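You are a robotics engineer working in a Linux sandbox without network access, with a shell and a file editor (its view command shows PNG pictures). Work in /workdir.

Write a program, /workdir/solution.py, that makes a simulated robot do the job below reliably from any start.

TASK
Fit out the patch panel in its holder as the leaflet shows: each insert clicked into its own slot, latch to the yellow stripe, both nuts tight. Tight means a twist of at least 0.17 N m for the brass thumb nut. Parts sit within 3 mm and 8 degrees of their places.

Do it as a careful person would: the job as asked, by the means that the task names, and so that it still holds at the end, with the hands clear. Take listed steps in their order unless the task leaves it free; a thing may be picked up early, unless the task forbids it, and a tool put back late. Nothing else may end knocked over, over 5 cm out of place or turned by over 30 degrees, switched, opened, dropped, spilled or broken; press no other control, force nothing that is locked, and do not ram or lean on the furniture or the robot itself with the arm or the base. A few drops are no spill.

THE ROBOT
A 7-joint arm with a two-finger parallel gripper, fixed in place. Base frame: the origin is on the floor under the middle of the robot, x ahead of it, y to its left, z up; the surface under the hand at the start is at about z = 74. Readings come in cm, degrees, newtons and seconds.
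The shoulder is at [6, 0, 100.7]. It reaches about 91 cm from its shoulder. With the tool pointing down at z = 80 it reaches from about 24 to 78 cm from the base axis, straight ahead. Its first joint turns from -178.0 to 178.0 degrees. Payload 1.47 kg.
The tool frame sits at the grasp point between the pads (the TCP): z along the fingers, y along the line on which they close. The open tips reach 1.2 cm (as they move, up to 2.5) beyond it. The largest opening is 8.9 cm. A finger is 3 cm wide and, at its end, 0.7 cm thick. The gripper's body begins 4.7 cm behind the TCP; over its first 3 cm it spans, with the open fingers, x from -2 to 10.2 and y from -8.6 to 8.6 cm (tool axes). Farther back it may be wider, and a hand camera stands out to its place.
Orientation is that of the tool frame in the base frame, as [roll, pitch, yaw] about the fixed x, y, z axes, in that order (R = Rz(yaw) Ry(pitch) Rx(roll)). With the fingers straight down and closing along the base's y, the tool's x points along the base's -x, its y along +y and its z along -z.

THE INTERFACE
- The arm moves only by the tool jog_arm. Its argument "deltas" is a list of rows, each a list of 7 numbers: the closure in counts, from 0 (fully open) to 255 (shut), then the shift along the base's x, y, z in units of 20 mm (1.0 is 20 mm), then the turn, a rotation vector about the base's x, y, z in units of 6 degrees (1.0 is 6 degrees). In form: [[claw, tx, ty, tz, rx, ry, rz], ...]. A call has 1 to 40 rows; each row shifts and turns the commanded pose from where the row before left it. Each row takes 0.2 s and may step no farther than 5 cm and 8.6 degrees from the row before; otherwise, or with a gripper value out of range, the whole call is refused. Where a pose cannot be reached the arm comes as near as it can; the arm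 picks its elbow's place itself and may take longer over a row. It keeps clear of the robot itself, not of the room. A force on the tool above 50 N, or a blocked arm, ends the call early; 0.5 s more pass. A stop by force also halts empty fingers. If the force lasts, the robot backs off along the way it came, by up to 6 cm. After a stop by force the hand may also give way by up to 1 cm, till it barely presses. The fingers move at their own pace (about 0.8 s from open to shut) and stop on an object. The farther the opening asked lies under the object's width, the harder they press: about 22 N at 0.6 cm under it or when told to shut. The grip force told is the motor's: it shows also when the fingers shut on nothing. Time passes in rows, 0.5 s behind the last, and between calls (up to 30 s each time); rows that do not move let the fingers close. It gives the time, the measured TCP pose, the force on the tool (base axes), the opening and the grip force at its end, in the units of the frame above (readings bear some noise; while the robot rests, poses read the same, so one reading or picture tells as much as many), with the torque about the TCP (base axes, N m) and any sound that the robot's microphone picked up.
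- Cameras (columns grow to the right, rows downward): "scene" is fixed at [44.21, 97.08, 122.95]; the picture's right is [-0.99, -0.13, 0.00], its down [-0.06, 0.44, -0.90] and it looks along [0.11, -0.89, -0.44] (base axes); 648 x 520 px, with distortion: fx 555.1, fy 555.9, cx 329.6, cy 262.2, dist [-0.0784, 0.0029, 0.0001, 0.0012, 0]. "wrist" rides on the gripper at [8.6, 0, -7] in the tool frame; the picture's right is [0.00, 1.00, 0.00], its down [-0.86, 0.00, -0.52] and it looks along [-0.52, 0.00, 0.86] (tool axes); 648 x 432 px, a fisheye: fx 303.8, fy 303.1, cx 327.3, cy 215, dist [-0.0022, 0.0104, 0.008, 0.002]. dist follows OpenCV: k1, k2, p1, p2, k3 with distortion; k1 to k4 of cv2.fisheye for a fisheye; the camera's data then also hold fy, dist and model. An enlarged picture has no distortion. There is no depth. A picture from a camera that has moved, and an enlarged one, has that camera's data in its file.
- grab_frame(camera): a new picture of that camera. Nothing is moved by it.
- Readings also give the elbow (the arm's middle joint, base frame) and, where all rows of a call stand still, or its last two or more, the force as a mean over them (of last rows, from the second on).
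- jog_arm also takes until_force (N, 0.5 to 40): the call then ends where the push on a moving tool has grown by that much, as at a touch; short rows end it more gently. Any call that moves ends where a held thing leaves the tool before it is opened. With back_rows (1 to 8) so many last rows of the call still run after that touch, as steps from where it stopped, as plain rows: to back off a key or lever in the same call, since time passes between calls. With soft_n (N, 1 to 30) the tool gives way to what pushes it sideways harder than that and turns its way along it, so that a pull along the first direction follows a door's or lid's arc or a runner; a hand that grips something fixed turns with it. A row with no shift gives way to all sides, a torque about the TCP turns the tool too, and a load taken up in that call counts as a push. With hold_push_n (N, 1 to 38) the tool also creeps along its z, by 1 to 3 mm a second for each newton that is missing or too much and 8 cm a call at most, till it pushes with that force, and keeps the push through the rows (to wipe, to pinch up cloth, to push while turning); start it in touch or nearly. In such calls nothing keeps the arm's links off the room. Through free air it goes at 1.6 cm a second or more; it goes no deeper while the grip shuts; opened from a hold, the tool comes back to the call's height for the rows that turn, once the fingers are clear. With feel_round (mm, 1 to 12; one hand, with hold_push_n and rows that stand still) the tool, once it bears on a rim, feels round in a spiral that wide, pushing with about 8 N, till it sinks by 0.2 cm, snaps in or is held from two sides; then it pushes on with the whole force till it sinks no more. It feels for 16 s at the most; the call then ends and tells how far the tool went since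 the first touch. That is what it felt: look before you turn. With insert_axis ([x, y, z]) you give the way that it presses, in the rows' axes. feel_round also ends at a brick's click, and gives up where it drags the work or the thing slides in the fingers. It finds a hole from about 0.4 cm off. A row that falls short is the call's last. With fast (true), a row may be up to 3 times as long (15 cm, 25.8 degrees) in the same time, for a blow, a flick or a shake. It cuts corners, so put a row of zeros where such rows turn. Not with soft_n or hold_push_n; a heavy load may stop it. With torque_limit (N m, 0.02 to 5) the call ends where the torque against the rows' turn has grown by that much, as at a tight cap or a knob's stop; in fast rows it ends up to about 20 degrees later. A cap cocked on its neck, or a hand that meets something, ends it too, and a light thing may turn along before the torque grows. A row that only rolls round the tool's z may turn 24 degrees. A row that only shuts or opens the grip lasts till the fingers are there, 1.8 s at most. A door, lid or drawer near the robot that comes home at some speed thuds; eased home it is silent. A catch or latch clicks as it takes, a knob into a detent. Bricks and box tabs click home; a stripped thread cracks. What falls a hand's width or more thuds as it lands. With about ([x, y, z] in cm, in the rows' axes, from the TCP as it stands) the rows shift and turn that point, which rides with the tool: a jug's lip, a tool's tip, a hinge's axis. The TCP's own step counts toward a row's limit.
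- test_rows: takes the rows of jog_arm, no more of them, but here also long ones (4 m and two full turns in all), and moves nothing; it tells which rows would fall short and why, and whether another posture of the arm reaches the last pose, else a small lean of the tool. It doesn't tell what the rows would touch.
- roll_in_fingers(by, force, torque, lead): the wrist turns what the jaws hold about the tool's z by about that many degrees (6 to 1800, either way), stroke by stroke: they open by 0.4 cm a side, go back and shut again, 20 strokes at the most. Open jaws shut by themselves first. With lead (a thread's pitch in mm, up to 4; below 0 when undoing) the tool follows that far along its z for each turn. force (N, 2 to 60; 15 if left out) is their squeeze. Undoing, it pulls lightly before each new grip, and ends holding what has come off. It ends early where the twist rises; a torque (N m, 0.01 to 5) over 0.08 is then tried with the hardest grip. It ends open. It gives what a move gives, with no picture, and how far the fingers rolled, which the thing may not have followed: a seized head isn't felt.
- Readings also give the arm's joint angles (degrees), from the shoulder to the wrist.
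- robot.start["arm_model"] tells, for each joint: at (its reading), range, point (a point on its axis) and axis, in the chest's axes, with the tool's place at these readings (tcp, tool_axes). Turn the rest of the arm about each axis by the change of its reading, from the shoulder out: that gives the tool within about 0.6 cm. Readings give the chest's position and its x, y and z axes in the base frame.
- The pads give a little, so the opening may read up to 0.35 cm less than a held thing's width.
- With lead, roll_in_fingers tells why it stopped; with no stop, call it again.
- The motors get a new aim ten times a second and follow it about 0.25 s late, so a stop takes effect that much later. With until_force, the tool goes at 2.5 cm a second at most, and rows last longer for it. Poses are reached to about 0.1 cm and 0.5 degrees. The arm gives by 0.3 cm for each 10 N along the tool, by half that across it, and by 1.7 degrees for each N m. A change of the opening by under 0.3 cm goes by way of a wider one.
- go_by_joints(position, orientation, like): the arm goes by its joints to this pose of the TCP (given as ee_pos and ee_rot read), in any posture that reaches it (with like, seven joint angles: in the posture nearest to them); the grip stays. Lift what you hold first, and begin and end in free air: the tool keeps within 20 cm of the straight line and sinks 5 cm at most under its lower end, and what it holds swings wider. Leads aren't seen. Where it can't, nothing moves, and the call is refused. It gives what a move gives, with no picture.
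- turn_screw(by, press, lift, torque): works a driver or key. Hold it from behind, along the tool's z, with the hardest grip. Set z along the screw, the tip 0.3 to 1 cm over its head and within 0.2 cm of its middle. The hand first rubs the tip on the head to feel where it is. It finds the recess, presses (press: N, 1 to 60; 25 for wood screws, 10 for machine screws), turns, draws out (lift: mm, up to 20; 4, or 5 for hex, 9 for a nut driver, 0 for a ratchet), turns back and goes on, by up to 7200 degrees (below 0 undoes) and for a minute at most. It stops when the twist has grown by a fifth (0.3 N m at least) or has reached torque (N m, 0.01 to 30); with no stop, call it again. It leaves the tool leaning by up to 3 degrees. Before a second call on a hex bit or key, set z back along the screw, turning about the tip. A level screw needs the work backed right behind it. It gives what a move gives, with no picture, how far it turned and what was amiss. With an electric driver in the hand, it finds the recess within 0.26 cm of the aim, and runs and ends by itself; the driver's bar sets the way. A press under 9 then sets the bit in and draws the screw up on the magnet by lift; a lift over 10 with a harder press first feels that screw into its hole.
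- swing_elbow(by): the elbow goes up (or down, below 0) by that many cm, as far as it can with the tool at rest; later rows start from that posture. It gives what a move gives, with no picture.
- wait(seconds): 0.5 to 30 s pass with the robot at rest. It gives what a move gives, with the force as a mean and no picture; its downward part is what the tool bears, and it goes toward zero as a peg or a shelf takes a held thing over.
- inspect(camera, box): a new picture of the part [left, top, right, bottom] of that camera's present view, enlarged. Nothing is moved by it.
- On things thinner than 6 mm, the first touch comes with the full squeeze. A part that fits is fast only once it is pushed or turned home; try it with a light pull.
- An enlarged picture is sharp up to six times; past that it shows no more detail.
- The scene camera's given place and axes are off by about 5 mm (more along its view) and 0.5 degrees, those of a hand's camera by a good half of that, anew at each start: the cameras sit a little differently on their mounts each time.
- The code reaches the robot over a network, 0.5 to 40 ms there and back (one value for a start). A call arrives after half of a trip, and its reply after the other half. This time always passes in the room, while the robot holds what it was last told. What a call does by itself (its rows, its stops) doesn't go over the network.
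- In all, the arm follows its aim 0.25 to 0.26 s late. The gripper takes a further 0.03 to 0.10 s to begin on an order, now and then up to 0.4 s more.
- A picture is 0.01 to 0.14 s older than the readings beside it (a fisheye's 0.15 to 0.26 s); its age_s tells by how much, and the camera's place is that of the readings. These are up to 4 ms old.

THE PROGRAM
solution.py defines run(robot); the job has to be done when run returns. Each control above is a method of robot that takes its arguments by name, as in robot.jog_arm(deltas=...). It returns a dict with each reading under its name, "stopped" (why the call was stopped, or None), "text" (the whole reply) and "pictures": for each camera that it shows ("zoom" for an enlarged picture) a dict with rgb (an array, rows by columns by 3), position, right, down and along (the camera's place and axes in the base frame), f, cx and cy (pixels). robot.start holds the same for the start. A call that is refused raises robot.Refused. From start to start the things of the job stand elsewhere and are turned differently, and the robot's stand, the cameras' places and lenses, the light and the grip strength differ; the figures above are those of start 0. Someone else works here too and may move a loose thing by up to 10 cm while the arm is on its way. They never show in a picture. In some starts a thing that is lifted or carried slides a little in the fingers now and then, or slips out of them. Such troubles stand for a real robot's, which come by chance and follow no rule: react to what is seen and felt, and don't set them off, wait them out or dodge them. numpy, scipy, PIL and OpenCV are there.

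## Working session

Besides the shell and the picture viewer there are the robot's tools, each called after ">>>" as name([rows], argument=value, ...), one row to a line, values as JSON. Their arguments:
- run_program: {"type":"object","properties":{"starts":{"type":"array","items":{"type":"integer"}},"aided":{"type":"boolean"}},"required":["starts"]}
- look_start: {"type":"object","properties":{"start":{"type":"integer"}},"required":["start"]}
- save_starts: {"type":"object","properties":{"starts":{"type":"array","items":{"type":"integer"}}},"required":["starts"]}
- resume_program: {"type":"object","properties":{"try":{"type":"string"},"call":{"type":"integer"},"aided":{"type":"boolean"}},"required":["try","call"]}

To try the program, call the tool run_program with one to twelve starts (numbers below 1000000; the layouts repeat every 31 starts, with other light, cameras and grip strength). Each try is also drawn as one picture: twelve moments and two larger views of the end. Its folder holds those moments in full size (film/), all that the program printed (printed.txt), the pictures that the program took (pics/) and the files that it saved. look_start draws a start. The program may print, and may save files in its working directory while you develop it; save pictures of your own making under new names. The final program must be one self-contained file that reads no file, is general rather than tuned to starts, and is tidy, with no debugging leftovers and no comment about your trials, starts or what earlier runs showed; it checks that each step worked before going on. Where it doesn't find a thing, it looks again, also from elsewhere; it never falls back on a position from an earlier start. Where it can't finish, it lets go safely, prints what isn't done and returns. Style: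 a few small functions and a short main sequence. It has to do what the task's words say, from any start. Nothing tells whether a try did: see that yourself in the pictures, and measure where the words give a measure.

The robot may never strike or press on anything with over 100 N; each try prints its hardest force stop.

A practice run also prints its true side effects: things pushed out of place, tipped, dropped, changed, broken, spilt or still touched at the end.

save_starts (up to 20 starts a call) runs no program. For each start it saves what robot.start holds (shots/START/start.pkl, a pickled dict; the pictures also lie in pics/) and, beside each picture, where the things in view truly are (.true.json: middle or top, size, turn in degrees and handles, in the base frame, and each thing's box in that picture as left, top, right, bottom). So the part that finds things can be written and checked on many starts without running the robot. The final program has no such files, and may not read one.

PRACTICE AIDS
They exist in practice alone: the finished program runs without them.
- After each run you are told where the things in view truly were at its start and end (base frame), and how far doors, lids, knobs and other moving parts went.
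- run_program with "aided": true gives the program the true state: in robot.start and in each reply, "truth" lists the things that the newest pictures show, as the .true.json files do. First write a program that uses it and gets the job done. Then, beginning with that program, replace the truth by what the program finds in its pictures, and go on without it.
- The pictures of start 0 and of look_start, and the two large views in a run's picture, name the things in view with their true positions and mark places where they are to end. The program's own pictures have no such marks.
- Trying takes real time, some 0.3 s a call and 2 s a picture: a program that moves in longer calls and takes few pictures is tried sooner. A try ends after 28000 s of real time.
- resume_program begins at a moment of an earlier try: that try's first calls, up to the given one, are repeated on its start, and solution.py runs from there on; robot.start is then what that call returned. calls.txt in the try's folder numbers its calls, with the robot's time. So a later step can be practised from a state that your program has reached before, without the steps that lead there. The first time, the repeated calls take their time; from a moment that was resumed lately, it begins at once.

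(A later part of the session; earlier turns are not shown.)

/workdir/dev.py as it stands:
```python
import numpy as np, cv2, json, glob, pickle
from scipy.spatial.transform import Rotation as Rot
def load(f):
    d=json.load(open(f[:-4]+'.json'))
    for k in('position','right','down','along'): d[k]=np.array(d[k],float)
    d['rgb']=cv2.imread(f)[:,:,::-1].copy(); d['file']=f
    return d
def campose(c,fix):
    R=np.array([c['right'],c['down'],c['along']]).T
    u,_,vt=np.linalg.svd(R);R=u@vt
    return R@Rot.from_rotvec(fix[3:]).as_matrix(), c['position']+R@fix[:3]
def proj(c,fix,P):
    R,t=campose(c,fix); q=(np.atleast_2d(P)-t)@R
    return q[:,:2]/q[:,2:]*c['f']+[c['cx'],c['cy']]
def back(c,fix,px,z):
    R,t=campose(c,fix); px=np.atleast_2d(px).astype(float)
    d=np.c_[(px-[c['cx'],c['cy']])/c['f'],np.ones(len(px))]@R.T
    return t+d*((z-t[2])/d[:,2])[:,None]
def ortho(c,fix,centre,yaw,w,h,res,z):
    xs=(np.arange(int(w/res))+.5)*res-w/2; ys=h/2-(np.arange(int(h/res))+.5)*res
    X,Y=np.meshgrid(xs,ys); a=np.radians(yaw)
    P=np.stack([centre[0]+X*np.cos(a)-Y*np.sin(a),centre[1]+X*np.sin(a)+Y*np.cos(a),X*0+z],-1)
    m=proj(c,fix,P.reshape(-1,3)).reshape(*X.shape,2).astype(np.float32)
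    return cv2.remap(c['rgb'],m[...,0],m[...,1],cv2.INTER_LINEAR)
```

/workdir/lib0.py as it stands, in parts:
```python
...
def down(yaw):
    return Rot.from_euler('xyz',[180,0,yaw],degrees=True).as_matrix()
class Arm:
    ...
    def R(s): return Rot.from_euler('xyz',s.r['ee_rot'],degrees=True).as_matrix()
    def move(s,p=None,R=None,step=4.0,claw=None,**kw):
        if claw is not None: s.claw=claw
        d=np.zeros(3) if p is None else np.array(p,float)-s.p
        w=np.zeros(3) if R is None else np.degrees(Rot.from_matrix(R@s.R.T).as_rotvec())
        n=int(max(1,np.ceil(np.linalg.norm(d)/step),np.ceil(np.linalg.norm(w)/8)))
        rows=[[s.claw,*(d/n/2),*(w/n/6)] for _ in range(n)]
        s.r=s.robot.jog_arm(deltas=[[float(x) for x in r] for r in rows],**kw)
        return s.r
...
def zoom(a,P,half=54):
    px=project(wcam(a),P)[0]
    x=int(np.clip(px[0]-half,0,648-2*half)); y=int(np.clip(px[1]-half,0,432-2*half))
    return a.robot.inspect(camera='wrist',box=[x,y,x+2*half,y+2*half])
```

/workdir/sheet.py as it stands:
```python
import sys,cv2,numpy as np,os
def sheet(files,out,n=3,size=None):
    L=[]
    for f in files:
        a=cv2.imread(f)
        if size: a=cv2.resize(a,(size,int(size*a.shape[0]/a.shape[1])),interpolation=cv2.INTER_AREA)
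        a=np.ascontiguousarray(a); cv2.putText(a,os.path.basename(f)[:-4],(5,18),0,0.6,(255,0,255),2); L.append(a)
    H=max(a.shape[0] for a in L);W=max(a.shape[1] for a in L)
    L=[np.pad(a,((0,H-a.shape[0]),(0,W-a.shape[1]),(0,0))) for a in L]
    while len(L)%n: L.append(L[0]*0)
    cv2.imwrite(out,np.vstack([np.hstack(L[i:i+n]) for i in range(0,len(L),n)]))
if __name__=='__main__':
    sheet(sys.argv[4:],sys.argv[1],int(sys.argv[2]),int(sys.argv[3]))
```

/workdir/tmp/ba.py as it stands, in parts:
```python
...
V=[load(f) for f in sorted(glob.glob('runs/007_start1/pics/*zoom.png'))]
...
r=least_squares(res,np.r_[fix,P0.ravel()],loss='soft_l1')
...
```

```bash
cd /workdir; cat >> tmp/ba.py <<'E'
def res2(x):
    P=x[9:].reshape(-1,2)
    out=[]
    for v,i,px in obs:
        c=dict(V[v]); c['f']=c['f']*(1+x[6]); 
        out.append(proj(c,x[:6],np.r_[P[i],x[8]])[0]+x[7]-px)
    return np.concatenate(out)
r2=least_squares(res2,np.r_[r.x[:6],0,0,76.2,r.x[6:].reshape(-1,3)[:,:2].ravel()],loss='soft_l1')
print(r2.x[:3],np.degrees(r2.x[3:6]),r2.x[6:9],r2.fun.std(),r.fun.std()); print(np.round(r2.x[9:].reshape(-1,2),3))
fix=r.x[:6]
def grid(im,w,h,res,step=0.5):
    im=np.ascontiguousarray(np.clip(im.astype(float)*1.6,0,255).astype(np.uint8))
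    for x in np.arange(-int(w/2/step)*step,w/2,step):
        u=int(round((x+w/2)/res-.5)); cv2.line(im,(u,0),(u,12),(255,0,0),1); cv2.putText(im,'%g'%x,(u+2,24),0,0.4,(255,0,0))
        for y in np.arange(-int(h/2/step)*step,h/2,step):
            v=int(round((h/2-y)/res-.5)); cv2.drawMarker(im,(u,v),(0,255,255),cv2.MARKER_CROSS,5)
    for y in np.arange(-int(h/2/step)*step,h/2,step):
        v=int(round((h/2-y)/res-.5)); cv2.putText(im,'%g'%y,(2,v),0,0.4,(255,0,0))
    return im
A=[grid(ortho(V[7],fix,[72.5,11+3.75],-90,4,5,0.00625,76.2),4,5,0.00625), grid(ortho(V[9],fix,[72.5,11+11],-90,4,5,0.00625,76.2),4,5,0.00625),grid(ortho(V[10],fix,[72.5,0],-90,4,5,0.00625,76.2),4,5,0.00625)]
cv2.imwrite('tmp/a.png',np.hstack(A)[:,:,::-1])
E
python3 tmp/ba.py | tail -9
```

```text
[-0.18663835  0.06719734  0.50874497] [0.16403458 0.09597081 0.19319096] [-4.88138494e-04 -2.28355836e-01  7.62044816e+01] 0.3878944264957865 0.34139214038679866
[[70.893 19.738]
 [70.851 17.268]
 [70.86  14.768]
 [70.863 12.242]
 [70.873  9.762]
 [70.885  7.285]
 [70.953  4.79 ]
 [70.9    2.272]]
```

View /workdir/tmp/a.png

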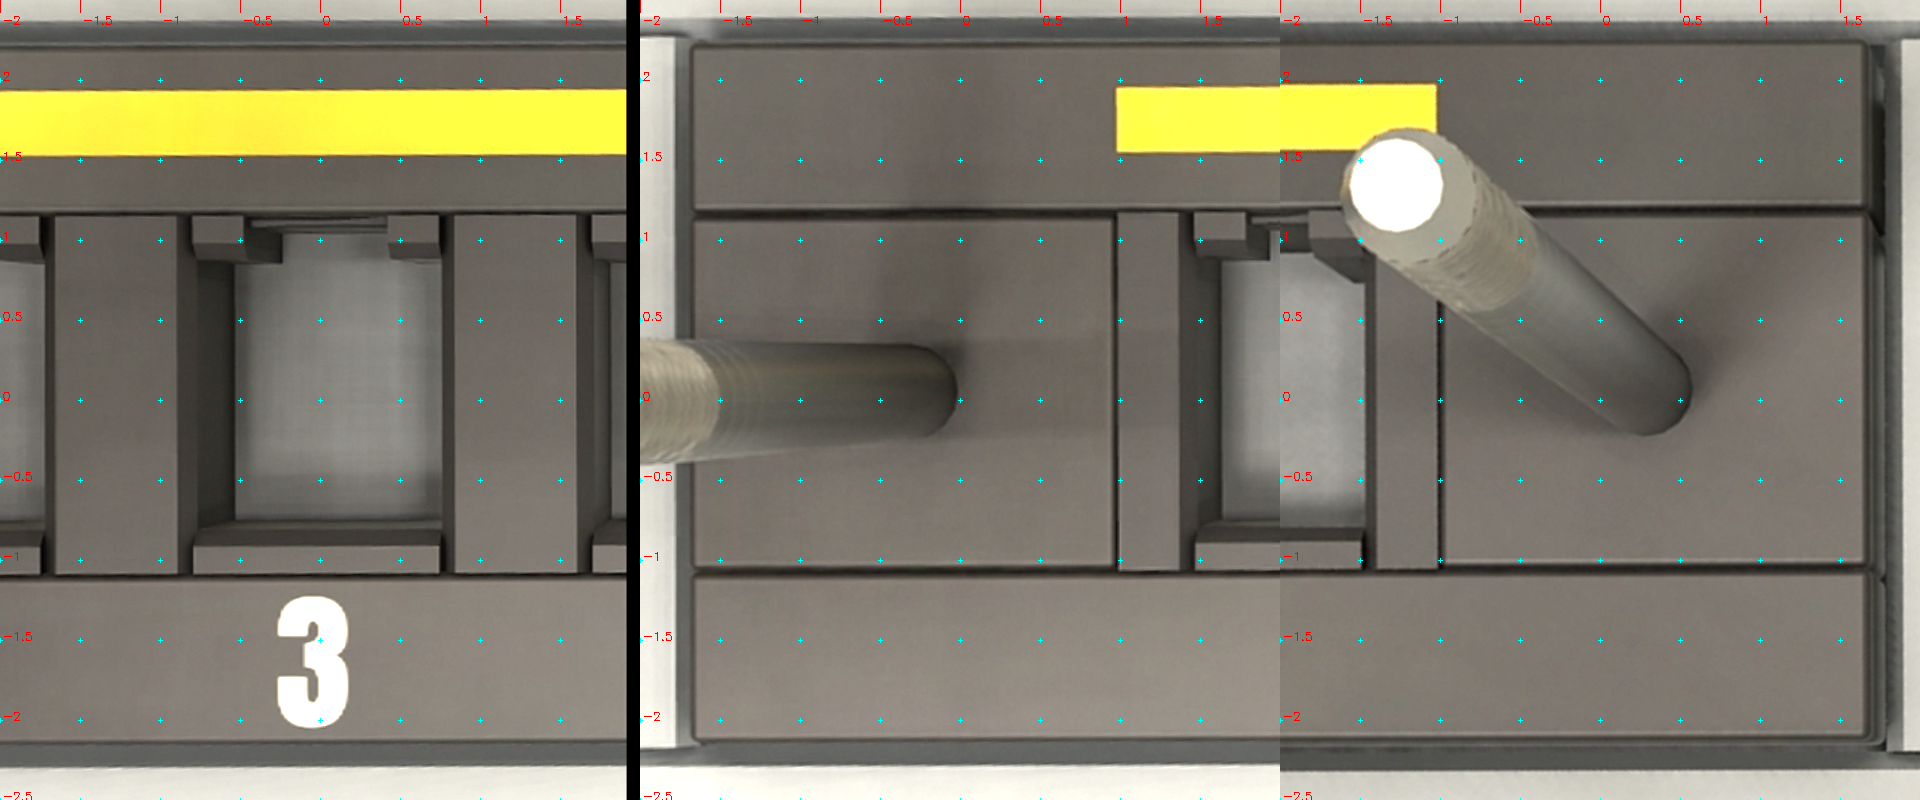

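```bash
cd /workdir; cat >> dev.py <<'E'
def rect(c,fix,o,u,v,w,h,res):
    xs=(np.arange(int(w/res))+.5)*res-w/2; ys=h/2-(np.arange(int(h/res))+.5)*res
    X,Y=np.meshgrid(xs,ys)
    P=np.array(o)+X[...,None]*np.array(u)+Y[...,None]*np.array(v)
    m=proj(c,fix,P.reshape(-1,3)).reshape(*X.shape,2).astype(np.float32)
    return cv2.remap(c['rgb'],m[...,0],m[...,1],cv2.INTER_LINEAR)
def grid(im,w,h,res,step=0.5,gain=1.6,y0=0):
    im=np.ascontiguousarray(np.clip(im.astype(float)*gain,0,255).astype(np.uint8))
    for x in np.arange(-int(w/2/step)*step,w/2,step):
        u=int(round((x+w/2)/res-.5)); cv2.line(im,(u,0),(u,12),(255,0,0),1); cv2.putText(im,'%g'%x,(u+2,24),0,0.4,(255,0,0))
        for y in np.arange(-int(h/2/step)*step,h/2,step):
            v=int(round((h/2-y)/res-.5)); cv2.drawMarker(im,(u,v),(0,255,255),cv2.MARKER_CROSS,5)
    for y in np.arange(-int(h/2/step)*step,h/2,step):
        v=int(round((h/2-y)/res-.5)); cv2.putText(im,'%g'%(y+y0),(2,v),0,0.4,(255,0,0))
    return im
E
cat > tmp/g.py <<'E'
import sys; sys.path.insert(0,'.')
from dev import *
V=[load(f) for f in sorted(glob.glob('runs/006_start1/pics/*zoom.png'))]
fix=np.load('tmp/fix1.npy')
def fr(c,yaw):
    a=np.radians(yaw); return np.array([*c,74.]),np.array([np.cos(a),np.sin(a),0]),np.array([-np.sin(a),np.cos(a),0]),np.array([0,0,1.])
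r=0.00625
o,X,Y,Z=fr([50.5,6.3],-64)
G=lambda c,o,u,v,y0=0:grid(rect(c,fix,o,u,v,3,4,r),3,4,r,y0=y0)
A=[G(V[5],o+3.3*Z,X,Y),G(V[2],o-0.85*X+2*Z,Y,Z,2),G(V[4],o+1.0*Y+2*Z,X,Z,2),G(V[0],o-1.0*Y+2*Z,X,Z,2)]
o,X,Y,Z=fr([64.5,24.7],-94)
B=[G(V[6],o+2.5*Z,X,Y),G(V[8],o-0.85*X+2*Z,Y,Z,2),G(V[8],o+1.15*Z,X,Y),G(V[6],o-1.0*Y+2*Z,X,Z,2)]
cv2.imwrite('tmp/a.png',np.vstack([np.hstack(A),np.hstack(B)])[:,:,::-1])
E
python3 tmp/g.py
```

```text
(no output)
```

View /workdir/tmp/a.png

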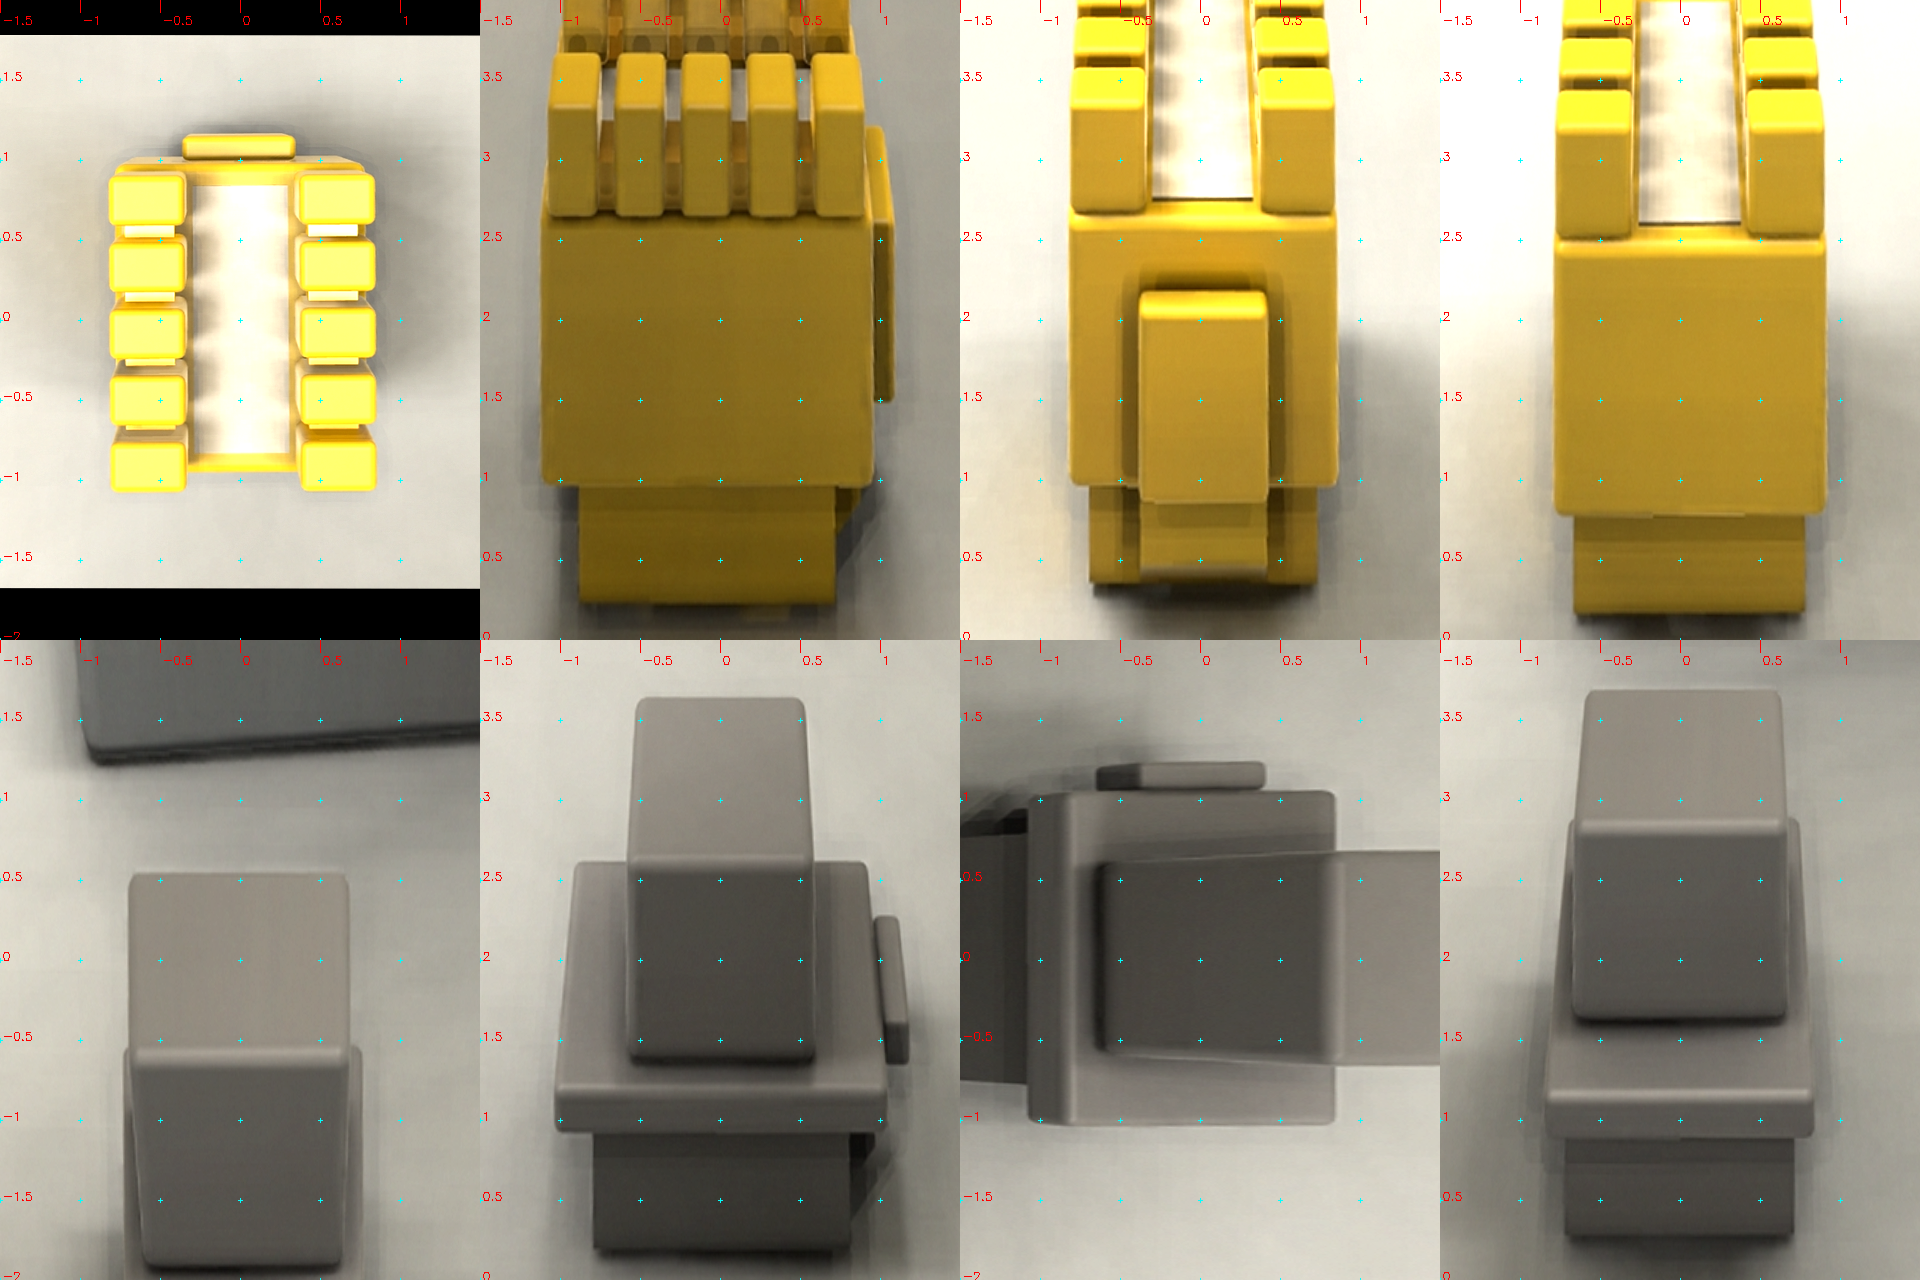

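```bash
cd /workdir
cat lib0.py > solution.py; cat >> solution.py <<'E'
def run(robot):
    a=Arm(robot)
    def s(t): 
        r=a.r; print(t,r['time_s'],r['ee_pos'],r['ee_rot'],'w',r['width'],r['gripper_force'],'F',r['ft_force'],r['ft_torque'],r['stopped'],{k:v for k,v in r.items() if k not in('stopped', 'text', 'time_s', 'ee_pos', 'ee_rot', 'ft_force', 'ft_torque', 'width', 'gripper_force', 'joint angles', 'elbow', "joints allow a turn about the tool's z of", 'chest position', 'chest axes', 'truth', 'pictures')})
    def jog(rows,t,**k):
        a.r=robot.jog_arm(deltas=[[a.claw,r[0]/2,r[1]/2,r[2]/2,0,0,0] for r in rows],**k); s(t)
    def fine(p,R,tol=0.04):
        for i in range(8):
            a.move(p,R); jog([[0,0,0]],' settle')
            if np.linalg.norm((a.p-p)[:2])<tol: break
    def snap(tag,P=None,half=54):
        z=zoom(a,a.p+a.R@[0,0,2.5] if P is None else P,half); cv2.imwrite(tag+'.png',z['pictures']['zoom']['rgb'][:,:,::-1])
    a.r=robot.go_by_joints(position=[50,-5,90],orientation=[180,0,90],like=[-5,10,0,90,0,80,-95]); s('gbj')
    for c in (0,100,150,190,215,255):
        a.move([50,-5,78],down(90),claw=c)
        jog([[0,0,-0.2]]*20,'touch %d'%c,until_force=3)
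        jog([[0,0,0]]*3,'rest')
        jog([[0,0,1]],'up')
    a.move([50,-5,85],claw=140)
    yaw=-64; J=np.array([50.5,6.3,0])-0.07*np.array([-np.sin(np.radians(yaw)),np.cos(np.radians(yaw)),0])
    a.move(J+[0,0,85],down(0)); a.move(J+[0,0,82],down(yaw)); fine(J+[0,0,78.7],down(yaw)); snap('a0')
    a.claw=255; jog([[0,0,0]],'close'); jog([[0,0,0]]*2,'close'); snap('a1')
    a.move(J+[0,0,86]); s('lift');jog([[0,0,0]]*2,'close'); snap('a2')
    S=np.array([72.55,11.02+6.25,0])
    a.move(S+[0,0,86],down(-90)); fine(S+[0,0,81.3],down(-90)); snap('a3',half=70)
    for i in range(14):
        jog([[0,0,-0.15],[0,0,0],[0,0,0]],'down')
        if a.r['ft_force'][2]>35: break
    snap('a4',half=70)
    print(a.r['text'])
    a.claw=150; jog([[0,0,0]],'open')
    a.move(S+[0,0,86]); snap('a5',P=S+[0,0,77])
E
```

```text
(no output)
```

>>> run_program(starts=[1])

```text
start 1: the program ran to its end; ended at 75 s after 65 calls; force stops 0; side effects: none; picture: runs/008_start1/film.png
truly, at the start (base frame, cm): cable bar middle [53.7, 15.7, 74.5], turned 9.0 degrees; long spacer middle [57.1, 37.0, 75.8], turned -138.0 degrees; long spacer middle [64.0, -7.2, 75.8], turned -107.0 degrees; blue keystone jack middle [80.4, 22.1, 75.6], turned 165.0 degrees; yellow keystone jack middle [50.5, 6.3, 75.6], turned -64.0 degrees; blank insert middle [80.0, 14.5, 75.2], turned -41.0 degrees; red keystone jack middle [76.9, 37.1, 75.6], turned 110.0 degrees; green keystone jack middle [65.0, 3.5, 75.6], turned 117.0 degrees; white keystone jack middle [80.5, 8.4, 75.6], turned 161.0 degrees; blank insert middle [64.5, 24.7, 75.2], turned -94.0 degrees; orange keystone jack middle [62.7, 9.1, 75.6], turned 30.0 degrees; brass thumb nut middle [66.5,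 32.5, 74.7], turned -169.0 degrees; brass thumb nut middle [82.0, -6.3, 74.7], turned 70.0 degrees; patch panel middle [72.5, 11.0, 78.6], turned -90.0 degrees
truly, at the end (base frame, cm): cable bar middle [53.7, 15.7, 74.5], turned 9.0 degrees; long spacer middle [57.1, 37.0, 75.8], turned -138.0 degrees; long spacer middle [64.0, -7.2, 75.8], turned -107.0 degrees; blue keystone jack middle [80.4, 22.1, 75.6], turned 165.0 degrees; yellow keystone jack middle [72.5, 17.2, 77.0], turned -90.0 degrees; blank insert middle [80.0, 14.5, 75.2], turned -41.0 degrees; red keystone jack middle [76.9, 37.1, 75.6], turned 110.0 degrees; green keystone jack middle [65.0, 3.5, 75.6], turned 117.0 degrees; white keystone jack middle [80.5, 8.4, 75.6], turned 161.0 degrees; blank insert middle [64.5, 24.7, 75.2], turned -94.0 degrees; orange keystone jack middle [62.7, 9.1, 75.6], turned 30.0 degrees; brass thumb nut middle [66.5, 32.5, 74.7], turned -169.0 degrees; brass thumb nut middle [82.0, -6.3, 74.7], turned 70.0 degrees; patch panel middle [72.4, 11.0, 78.6], turned -90.0 degrees; patch panel leaflet middle [96.8, 14.3, 87.3], turned -87.0 degrees
: [0.1, 0.04, -0.15]}
down 59.1 [72.4, 17.28, 80.99] [-179.9, 0.1, -90.2] w 2.07 24.1 F [0.6, 0.7, -1.4] [0.01, 0.0, 0.02] None {'mean force': [0.32, 0.39, -0.09]}
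down 60.2 [72.39, 17.29, 80.8] [-179.9, 0.1, -90.2] w 2.07 23.5 F [1.0, -0.3, 0.0] [0.03, -0.03, -0.01] None {'mean force': [0.21, 0.08, 0.01]}
down 61.4 [72.41, 17.3, 80.76] [-179.8, 0.1, -90.2] w 2.07 23.5 F [1.5, 0.1, 1.7] [-0.02, -0.02, -0.03] None {'mean force': [0.62, -0.51, 0.7]}
down 62.5 [72.4, 17.26, 80.75] [-179.8, 0.3, -90.2] w 2.07 23.9 F [0.1, 0.9, 3.5] [0.05, -0.04, 0.03] None {'mean force': [0.29, 1.01, 3.04]}
down 63.6 [72.4, 17.23, 80.73] [-179.7, 0.2, -90.2] w 2.07 23.6 F [1.3, 1.1, 4.8] [-0.02, -0.04, 0.04] None {'mean force': [0.39, 0.55, 3.91]}
down 64.7 [72.39, 17.24, 80.18] [-179.7, 0.2, -90.2] w 2.07 23.9 F [2.8, 1.0, -0.2] [0.07, -0.11, 0.02] None {'mean force': [2.52, 1.03, -0.13]}
down 65.8 [72.39, 17.24, 80.14] [-179.7, 0.2, -90.2] w 2.07 23.6 F [2.8, 1.4, 1.5] [0.07, -0.09, 0.02] None {'mean force': [2.43, 0.96, 1.15]}
down 66.9 [72.43, 17.3, 80.02] [-179.5, 0.1, -90.2] w 2.07 23.3 F [2.7, 1.0, 1.1] [0.02, -0.15, -0.02] None {'mean force': [1.89, 1.49, 1.39], 'heard': 'snap'}
down 68.0 [72.43, 17.3, 80.01] [-179.5, 0.1, -90.2] w 2.07 23.3 F [0.9, 0.3, 2.7] [-0.05, -0.14, 0.0] None {'mean force': [0.8, 0.75, 3.15]}
down 69.1 [72.41, 17.3, 80.01] [-179.3, 0.1, -90.3] w 2.1 23.7 F [2.4, 1.3, 5.0] [-0.07, -0.21, 0.0] None {'mean force': [2.37, 0.71, 4.91]}
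down 70.2 [72.42, 17.3, 80.01] [-179.4, 0.1, -90.3] w 2.1 23.5 F [-2.2, 1.1, 6.8] [-0.03, -0.1, -0.04] None {'mean force': [-1.52, 0.35, 7.03]}
down 71.4 [72.43, 17.3, 80.01] [-179.5, 0.2, -90.2] w 2.08 23.5 F [-2.5, 0.3, 8.7] [-0.04, -0.07, -0.01] None {'mean force': [-2.59, -0.03, 8.4]}
down 72.5 [72.43, 17.3, 80.01] [-179.5, 0.2, -90.2] w 2.08 23.9 F [-3.5, -0.1, 9.8] [-0.07, -0.05, 0.01] None {'mean force': [-3.78, -0.1, 10.04]}
time_s: 72.5
ee_pos: [72.43, 17.3, 80.01]
ee_rot: [-179.5, 0.2, -90.2]
ft_force: [-3.5, -0.1, 9.8]
mean force: [-3.78, -0.1, 10.04]
ft_torque: [-0.07, -0.05, 0.01]
width: 2.08
gripper_force: 23.9
joint angles: [16.7, 54.4, -3.6, 63.0, 3.3, 62.1, 103.3]
elbow: [31.81, 7.59, 113.35]
joints allow a turn about the tool's z of: [80.0, -300.0]
chest position: [-0.04, -0.01, 100.7]
chest axes: [[1.0, 0.0, 0.0003], [0.0, 1.0, 0.0001], [-0.0003, -0.0001, 1.0]]
open 74.3 [72.41, 17.29, 80.0] [-179.4, 0.2, -90.3] w 3.71 0.0 F [0.3, 0.6, 0.4] [0.0, 0.01, -0.01] None {'mean force': [0.04, 0.15, 0.13]}
```

```bash
cd /workdir; cut -c1-220 runs/008_start1/printed.txt | head -48; python3 sheet.py tmp/a.png 3 560 runs/008_start1/a?.png
```

```text
gbj 2.6 [49.95, -5.04, 90.02] [179.9, 0.1, 89.9] w 8.88 0.1 F [0.2, 0.0, -0.1] [-0.01, 0.02, 0.02] None {}
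touch 0 7.6 [50.02, -4.93, 75.24] [180.0, -0.2, 90.1] w 8.88 0.0 F [-0.5, 0.3, 0.4] [-0.01, 0.0, 0.0] stopped in row 16: the force on the tool changed by as much as was asked; the commanded pose now lies on the row's lin
rest 8.7 [50.02, -4.93, 75.24] [180.0, -0.2, 90.1] w 8.88 0.0 F [0.4, -0.2, 0.9] [0.03, 0.04, 0.02] None {'mean force': [0.1, -0.23, -0.2]}
up 9.4 [49.96, -4.91, 76.21] [180.0, -0.2, 90.1] w 8.88 0.2 F [-0.1, -1.2, 0.1] [0.01, 0.02, 0.01] None {}
touch 100 12.8 [50.15, -5.05, 76.23] [-179.9, 0.1, 90.1] w 5.4 0.1 F [0.2, -0.7, 0.0] [-0.03, 0.04, -0.01] stopped in row 11: the force on the tool changed by as much as was asked; the commanded pose now lies on the row'
rest 13.9 [50.13, -5.05, 76.23] [-179.9, 0.1, 90.1] w 5.4 0.1 F [0.9, 0.0, 0.1] [0.01, 0.0, -0.02] None {'mean force': [0.04, -0.25, 0.21]}
up 14.6 [50.07, -5.02, 77.26] [-179.9, 0.1, 90.1] w 5.4 0.1 F [-0.1, 0.4, 0.7] [0.0, 0.0, 0.01] None {}
touch 150 17.7 [50.04, -5.01, 76.46] [-179.9, 0.1, 90.1] w 3.68 0.1 F [0.2, 0.6, 0.5] [0.02, -0.01, 0.0] stopped in row 10: the force on the tool changed by as much as was asked; the commanded pose now lies on the row's 
rest 18.8 [49.95, -5.07, 76.46] [-179.9, 0.1, 90.1] w 3.68 0.1 F [-0.4, -0.5, 0.5] [-0.05, -0.03, -0.01] None {'mean force': [-0.2, -0.09, 0.25]}
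up 19.6 [49.93, -5.01, 77.45] [-179.9, 0.1, 90.1] w 3.68 0.0 F [-0.3, -0.7, -0.2] [-0.07, 0.01, -0.02] None {}
touch 190 23.1 [50.09, -5.04, 76.53] [179.7, -0.1, 89.6] w 2.28 0.1 F [-0.2, -0.8, 0.6] [-0.02, 0.0, -0.02] stopped in row 9: the force on the tool changed by as much as was asked; the commanded pose now lies on the row'
rest 24.2 [50.09, -5.04, 76.53] [179.7, -0.1, 89.6] w 2.28 0.0 F [0.7, -0.2, 1.1] [0.0, 0.02, 0.01] None {'mean force': [0.11, 0.15, -0.07]}
up 24.9 [50.03, -5.04, 77.43] [179.7, -0.1, 89.6] w 2.28 0.0 F [-0.2, -0.4, -0.4] [0.0, 0.01, -0.01] None {}
touch 215 28.6 [50.01, -4.94, 76.54] [-179.9, 0.1, 90.1] w 1.4 0.0 F [0.3, -0.9, -0.3] [0.02, 0.0, -0.02] stopped in row 10: the force on the tool changed by as much as was asked; the commanded pose now lies on the row's
rest 29.7 [50.01, -4.94, 76.54] [-179.9, 0.1, 90.1] w 1.4 0.0 F [-0.2, 0.1, -0.3] [0.03, 0.02, 0.03] None {'mean force': [0.09, 0.21, 0.27]}
up 30.4 [49.98, -4.95, 77.47] [-179.9, 0.1, 90.1] w 1.4 0.1 F [-0.8, -0.5, 0.3] [0.02, 0.04, 0.0] None {}
touch 255 34.2 [50.11, -5.02, 76.45] [-179.9, 0.1, 90.1] w 0.0 19.3 F [-0.7, -0.2, 0.8] [0.04, 0.02, 0.0] stopped in row 10: the force on the tool changed by as much as was asked; the commanded pose now lies on the row's
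rest 35.3 [50.11, -5.03, 76.45] [-179.9, 0.1, 90.1] w 0.0 19.4 F [-0.4, 0.7, 1.2] [0.0, -0.04, -0.02] None {'mean force': [0.1, 0.07, 0.27]}
up 36.0 [49.94, -4.98, 77.4] [-179.9, 0.1, 90.1] w 0.0 19.6 F [-0.1, 0.0, 0.2] [0.02, 0.0, 0.0] None {}
 settle 43.4 [50.54, 6.21, 78.7] [179.8, 0.0, -64.0] w 4.01 0.1 F [-0.1, 0.5, -0.4] [-0.02, -0.01, -0.01] None {'mean force': [0.22, -0.18, -0.12]}
 settle 44.8 [50.43, 6.38, 78.68] [179.8, 0.0, -64.0] w 4.01 0.1 F [0.3, 0.2, 0.8] [-0.02, 0.01, -0.01] None {'mean force': [-0.04, -0.08, -0.17]}
 settle 46.2 [50.45, 6.22, 78.69] [-179.7, 0.1, -64.0] w 4.01 0.0 F [-0.8, 0.1, 0.4] [0.04, 0.0, 0.01] None {'mean force': [-0.08, 0.23, -0.02]}
 settle 47.6 [50.41, 6.28, 78.7] [179.8, 0.0, -64.0] w 4.01 0.2 F [0.3, 0.4, 0.4] [0.01, 0.0, -0.01] None {'mean force': [-0.07, 0.1, -0.07]}
close 48.8 [50.41, 6.28, 78.72] [179.9, 0.0, -64.0] w 2.13 23.7 F [0.3, -0.7, -0.1] [0.0, -0.04, -0.01] None {'mean force': [0.2, 0.08, 0.33]}
close 49.7 [50.41, 6.28, 78.72] [179.9, 0.0, -64.0] w 2.13 23.5 F [-0.3, -0.8, 0.4] [0.01, 0.0, 0.03] None {'mean force': [0.05, 0.32, 0.44]}
lift 50.7 [50.28, 6.42, 85.99] [179.9, 0.0, -64.0] w 2.13 24.0 F [-0.5, 0.4, 0.0] [-0.02, -0.03, 0.0] None {}
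close 51.6 [50.31, 6.43, 85.96] [179.8, 0.0, -64.0] w 2.07 24.4 F [0.9, 0.8, 0.0] [0.03, 0.01, 0.01] None {'mean force': [-0.2, -0.1, -0.03]}
 settle 56.9 [72.53, 17.24, 81.24] [-179.9, 0.1, -90.2] w 2.07 24.1 F [0.0, 0.2, 0.0] [0.02, -0.01, 0.03] None {'mean force': [-0.06, -0.19, -0.14]}
down 58.0 [72.46, 17.19, 81.12] [-179.9, 0.1, -90.2] w 2.07 24.3 F [0.2, 0.3, -0.2] [0.0, -0.01, 0.01] None {'mean force': [0.1, 0.04, -0.15]}
down 59.1 [72.4, 17.28, 80.99] [-179.9, 0.1, -90.2] w 2.07 24.1 F [0.6, 0.7, -1.4] [0.01, 0.0, 0.02] None {'mean force': [0.32, 0.39, -0.09]}
down 60.2 [72.39, 17.29, 80.8] [-179.9, 0.1, -90.2] w 2.07 23.5 F [1.0, -0.3, 0.0] [0.03, -0.03, -0.01] None {'mean force': [0.21, 0.08, 0.01]}
down 61.4 [72.41, 17.3, 80.76] [-179.8, 0.1, -90.2] w 2.07 23.5 F [1.5, 0.1, 1.7] [-0.02, -0.02, -0.03] None {'mean force': [0.62, -0.51, 0.7]}
down 62.5 [72.4, 17.26, 80.75] [-179.8, 0.3, -90.2] w 2.07 23.9 F [0.1, 0.9, 3.5] [0.05, -0.04, 0.03] None {'mean force': [0.29, 1.01, 3.04]}
down 63.6 [72.4, 17.23, 80.73] [-179.7, 0.2, -90.2] w 2.07 23.6 F [1.3, 1.1, 4.8] [-0.02, -0.04, 0.04] None {'mean force': [0.39, 0.55, 3.91]}
down 64.7 [72.39, 17.24, 80.18] [-179.7, 0.2, -90.2] w 2.07 23.9 F [2.8, 1.0, -0.2] [0.07, -0.11, 0.02] None {'mean force': [2.52, 1.03, -0.13]}
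down 65.8 [72.39, 17.24, 80.14] [-179.7, 0.2, -90.2] w 2.07 23.6 F [2.8, 1.4, 1.5] [0.07, -0.09, 0.02] None {'mean force': [2.43, 0.96, 1.15]}
down 66.9 [72.43, 17.3, 80.02] [-179.5, 0.1, -90.2] w 2.07 23.3 F [2.7, 1.0, 1.1] [0.02, -0.15, -0.02] None {'mean force': [1.89, 1.49, 1.39], 'heard': 'snap'}
down 68.0 [72.43, 17.3, 80.01] [-179.5, 0.1, -90.2] w 2.07 23.3 F [0.9, 0.3, 2.7] [-0.05, -0.14, 0.0] None {'mean force': [0.8, 0.75, 3.15]}
down 69.1 [72.41, 17.3, 80.01] [-179.3, 0.1, -90.3] w 2.1 23.7 F [2.4, 1.3, 5.0] [-0.07, -0.21, 0.0] None {'mean force': [2.37, 0.71, 4.91]}
down 70.2 [72.42, 17.3, 80.01] [-179.4, 0.1, -90.3] w 2.1 23.5 F [-2.2, 1.1, 6.8] [-0.03, -0.1, -0.04] None {'mean force': [-1.52, 0.35, 7.03]}
down 71.4 [72.43, 17.3, 80.01] [-179.5, 0.2, -90.2] w 2.08 23.5 F [-2.5, 0.3, 8.7] [-0.04, -0.07, -0.01] None {'mean force': [-2.59, -0.03, 8.4]}
down 72.5 [72.43, 17.3, 80.01] [-179.5, 0.2, -90.2] w 2.08 23.9 F [-3.5, -0.1, 9.8] [-0.07, -0.05, 0.01] None {'mean force': [-3.78, -0.1, 10.04]}
time_s: 72.5
ee_pos: [72.43, 17.3, 80.01]
ee_rot: [-179.5, 0.2, -90.2]
ft_force: [-3.5, -0.1, 9.8]
mean force: [-3.78, -0.1, 10.04]
ft_torque: [-0.07, -0.05, 0.01]
```

View /workdir/tmp/a.png

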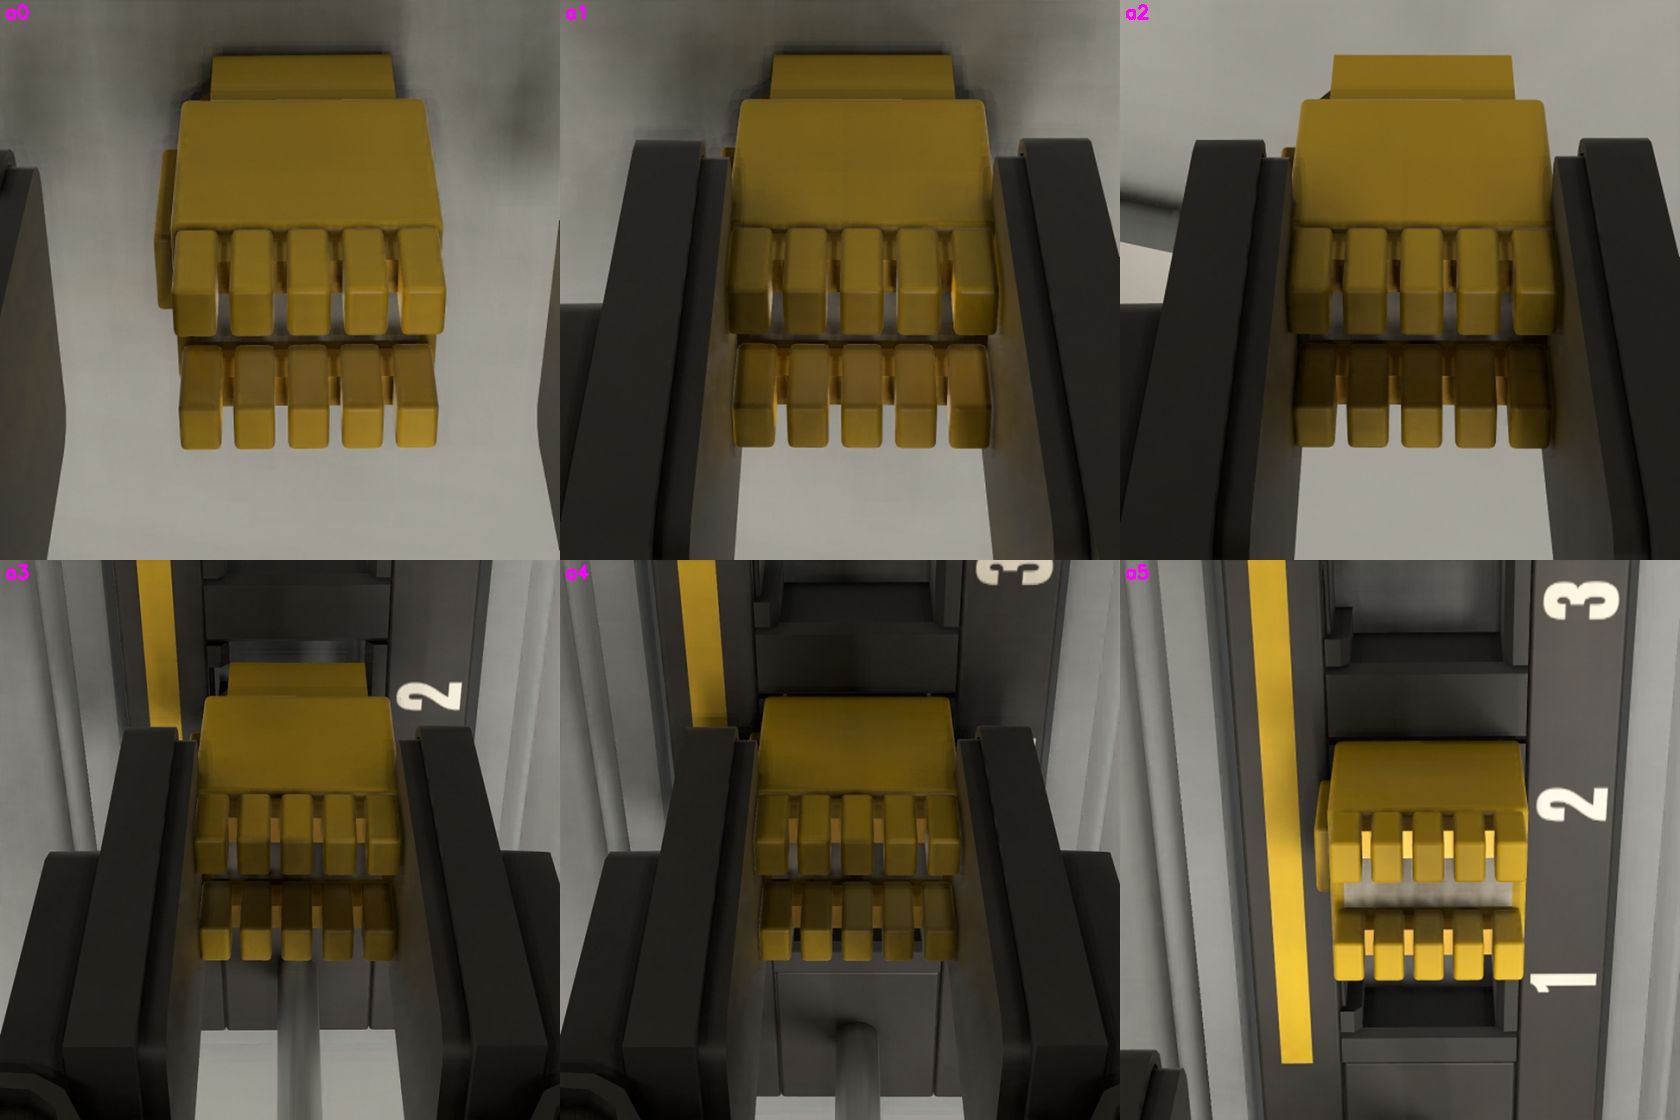

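```bash
cd /workdir
cat >> lib0.py <<'E'
SKIP=('stopped', 'text', 'time_s', 'ee_pos', 'ee_rot', 'ft_force', 'ft_torque', 'width', 'gripper_force', 'joint angles', 'elbow', "joints allow a turn about the tool's z of", 'chest position', 'chest axes', 'truth', 'pictures')
def helpers(robot):
    a=Arm(robot)
    def s(t): 
        r=a.r; print(t,r['time_s'],r['ee_pos'],r['ee_rot'],'w',r['width'],r['gripper_force'],'F',r['ft_force'],r['ft_torque'],'J7',r['joint angles'][6],r['stopped'],{k:v for k,v in r.items() if k not in SKIP})
    def jog(rows,t,**k):
        a.r=robot.jog_arm(deltas=[[a.claw,r[0]/2,r[1]/2,r[2]/2,0,0,0] for r in rows],**k); s(t)
    def fine(p,R,tol=0.05):
        for i in range(8):
            a.move(p,R)
            if i and np.linalg.norm((a.p-p)[:2])<tol: break
        s('fine%d'%i)
    def snap(tag,P=None,half=54):
        z=zoom(a,a.p+a.R@[0,0,2.5] if P is None else np.array(P,float),half); cv2.imwrite(tag+'.png',z['pictures']['zoom']['rgb'][:,:,::-1])
    return a,s,jog,fine,snap
E
cat lib0.py > solution.py; cat >> solution.py <<'E'
def run(robot):
    a,s,jog,fine,snap=helpers(robot)
    a.r=robot.go_by_joints(position=[50,-5,90],orientation=[180,0,90],like=[-5,10,0,90,0,80,-95]); s('gbj')
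    for k,(J,S) in enumerate((([64,-7.2,0],[72.55,11.02-11.3,0]),([57.1,37,0],[72.55,11.02+11.3,0]))):
        J=np.array(J);S=np.array(S)
        a.move(J+[0,0,88],down(90),claw=150); a.move(J+[0,0,82]); snap('s%d0'%k,J+[0,0,76]); fine(J+[0,0,78.6],down(90))
        a.claw=255; jog([[0,0,0]],'close')
        a.move(J+[0,0,88]); a.move(S+[0,0,88]); fine(S+[0,0,87.1],down(90)); snap('s%d1'%k,half=64)
        jog([[0,0,-0.3]]*22,'down',until_force=6)
        jog([[0,0,0]]*3,'rest'); snap('s%d2'%k,half=64)
        a.claw=170; jog([[0,0,0]],'open')
        a.move(S+[0,0,88])
    J=np.array([53.7,15.7,0]); S=np.array([72.55,11.02,0])
    a.move(J+[0,0,88],down(9),claw=150); a.move(J+[0,0,82]); robot.grab_frame(camera='wrist'); fine(J+[0,0,76.7],down(9))
    a.claw=255; jog([[0,0,0]],'close')
    a.move(J+[0,0,87]); a.move(S+[0,0,87],down(90)); fine(S+[0,0,85.3],down(90)); snap('t0',S+[0,11.3,83]); robot.grab_frame(camera='wrist')
    jog([[0,0,-0.15]]*22,'down',until_force=6)
    jog([[0,0,0]]*3,'rest'); snap('t1',S+[0,11.3,81])
    a.claw=170; jog([[0,0,0]],'open')
    a.move(S+[0,0,88])
    J=np.array([66.5,32.5,0]); S=np.array([72.55,11.02+11.3,0])
    a.move(J+[0,0,88],down(90),claw=130); a.move(J+[0,0,82]); snap('n0',J+[0,0,75]); fine(J+[0,0,76.8],down(90))
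    a.claw=255; jog([[0,0,0]],'close')
    a.move(J+[0,0,87]); a.move(S+[0,0,87],down(90)); fine(S+[0,0,85.3],down(90)); snap('n1',half=64)
    jog([[0,0,-0.1]]*22,'down',until_force=3)
    jog([[0,0,0]]*3,'rest'); snap('n2',half=64)
    for i in range(4):
        a.r=robot.roll_in_fingers(by=1800,lead=1.0,torque=0.25,force=15); s('roll'); 
        if i==0: print(a.r['text'])
        snap('n%d'%(3+i),half=64)
E
```

```text
(no output)
```

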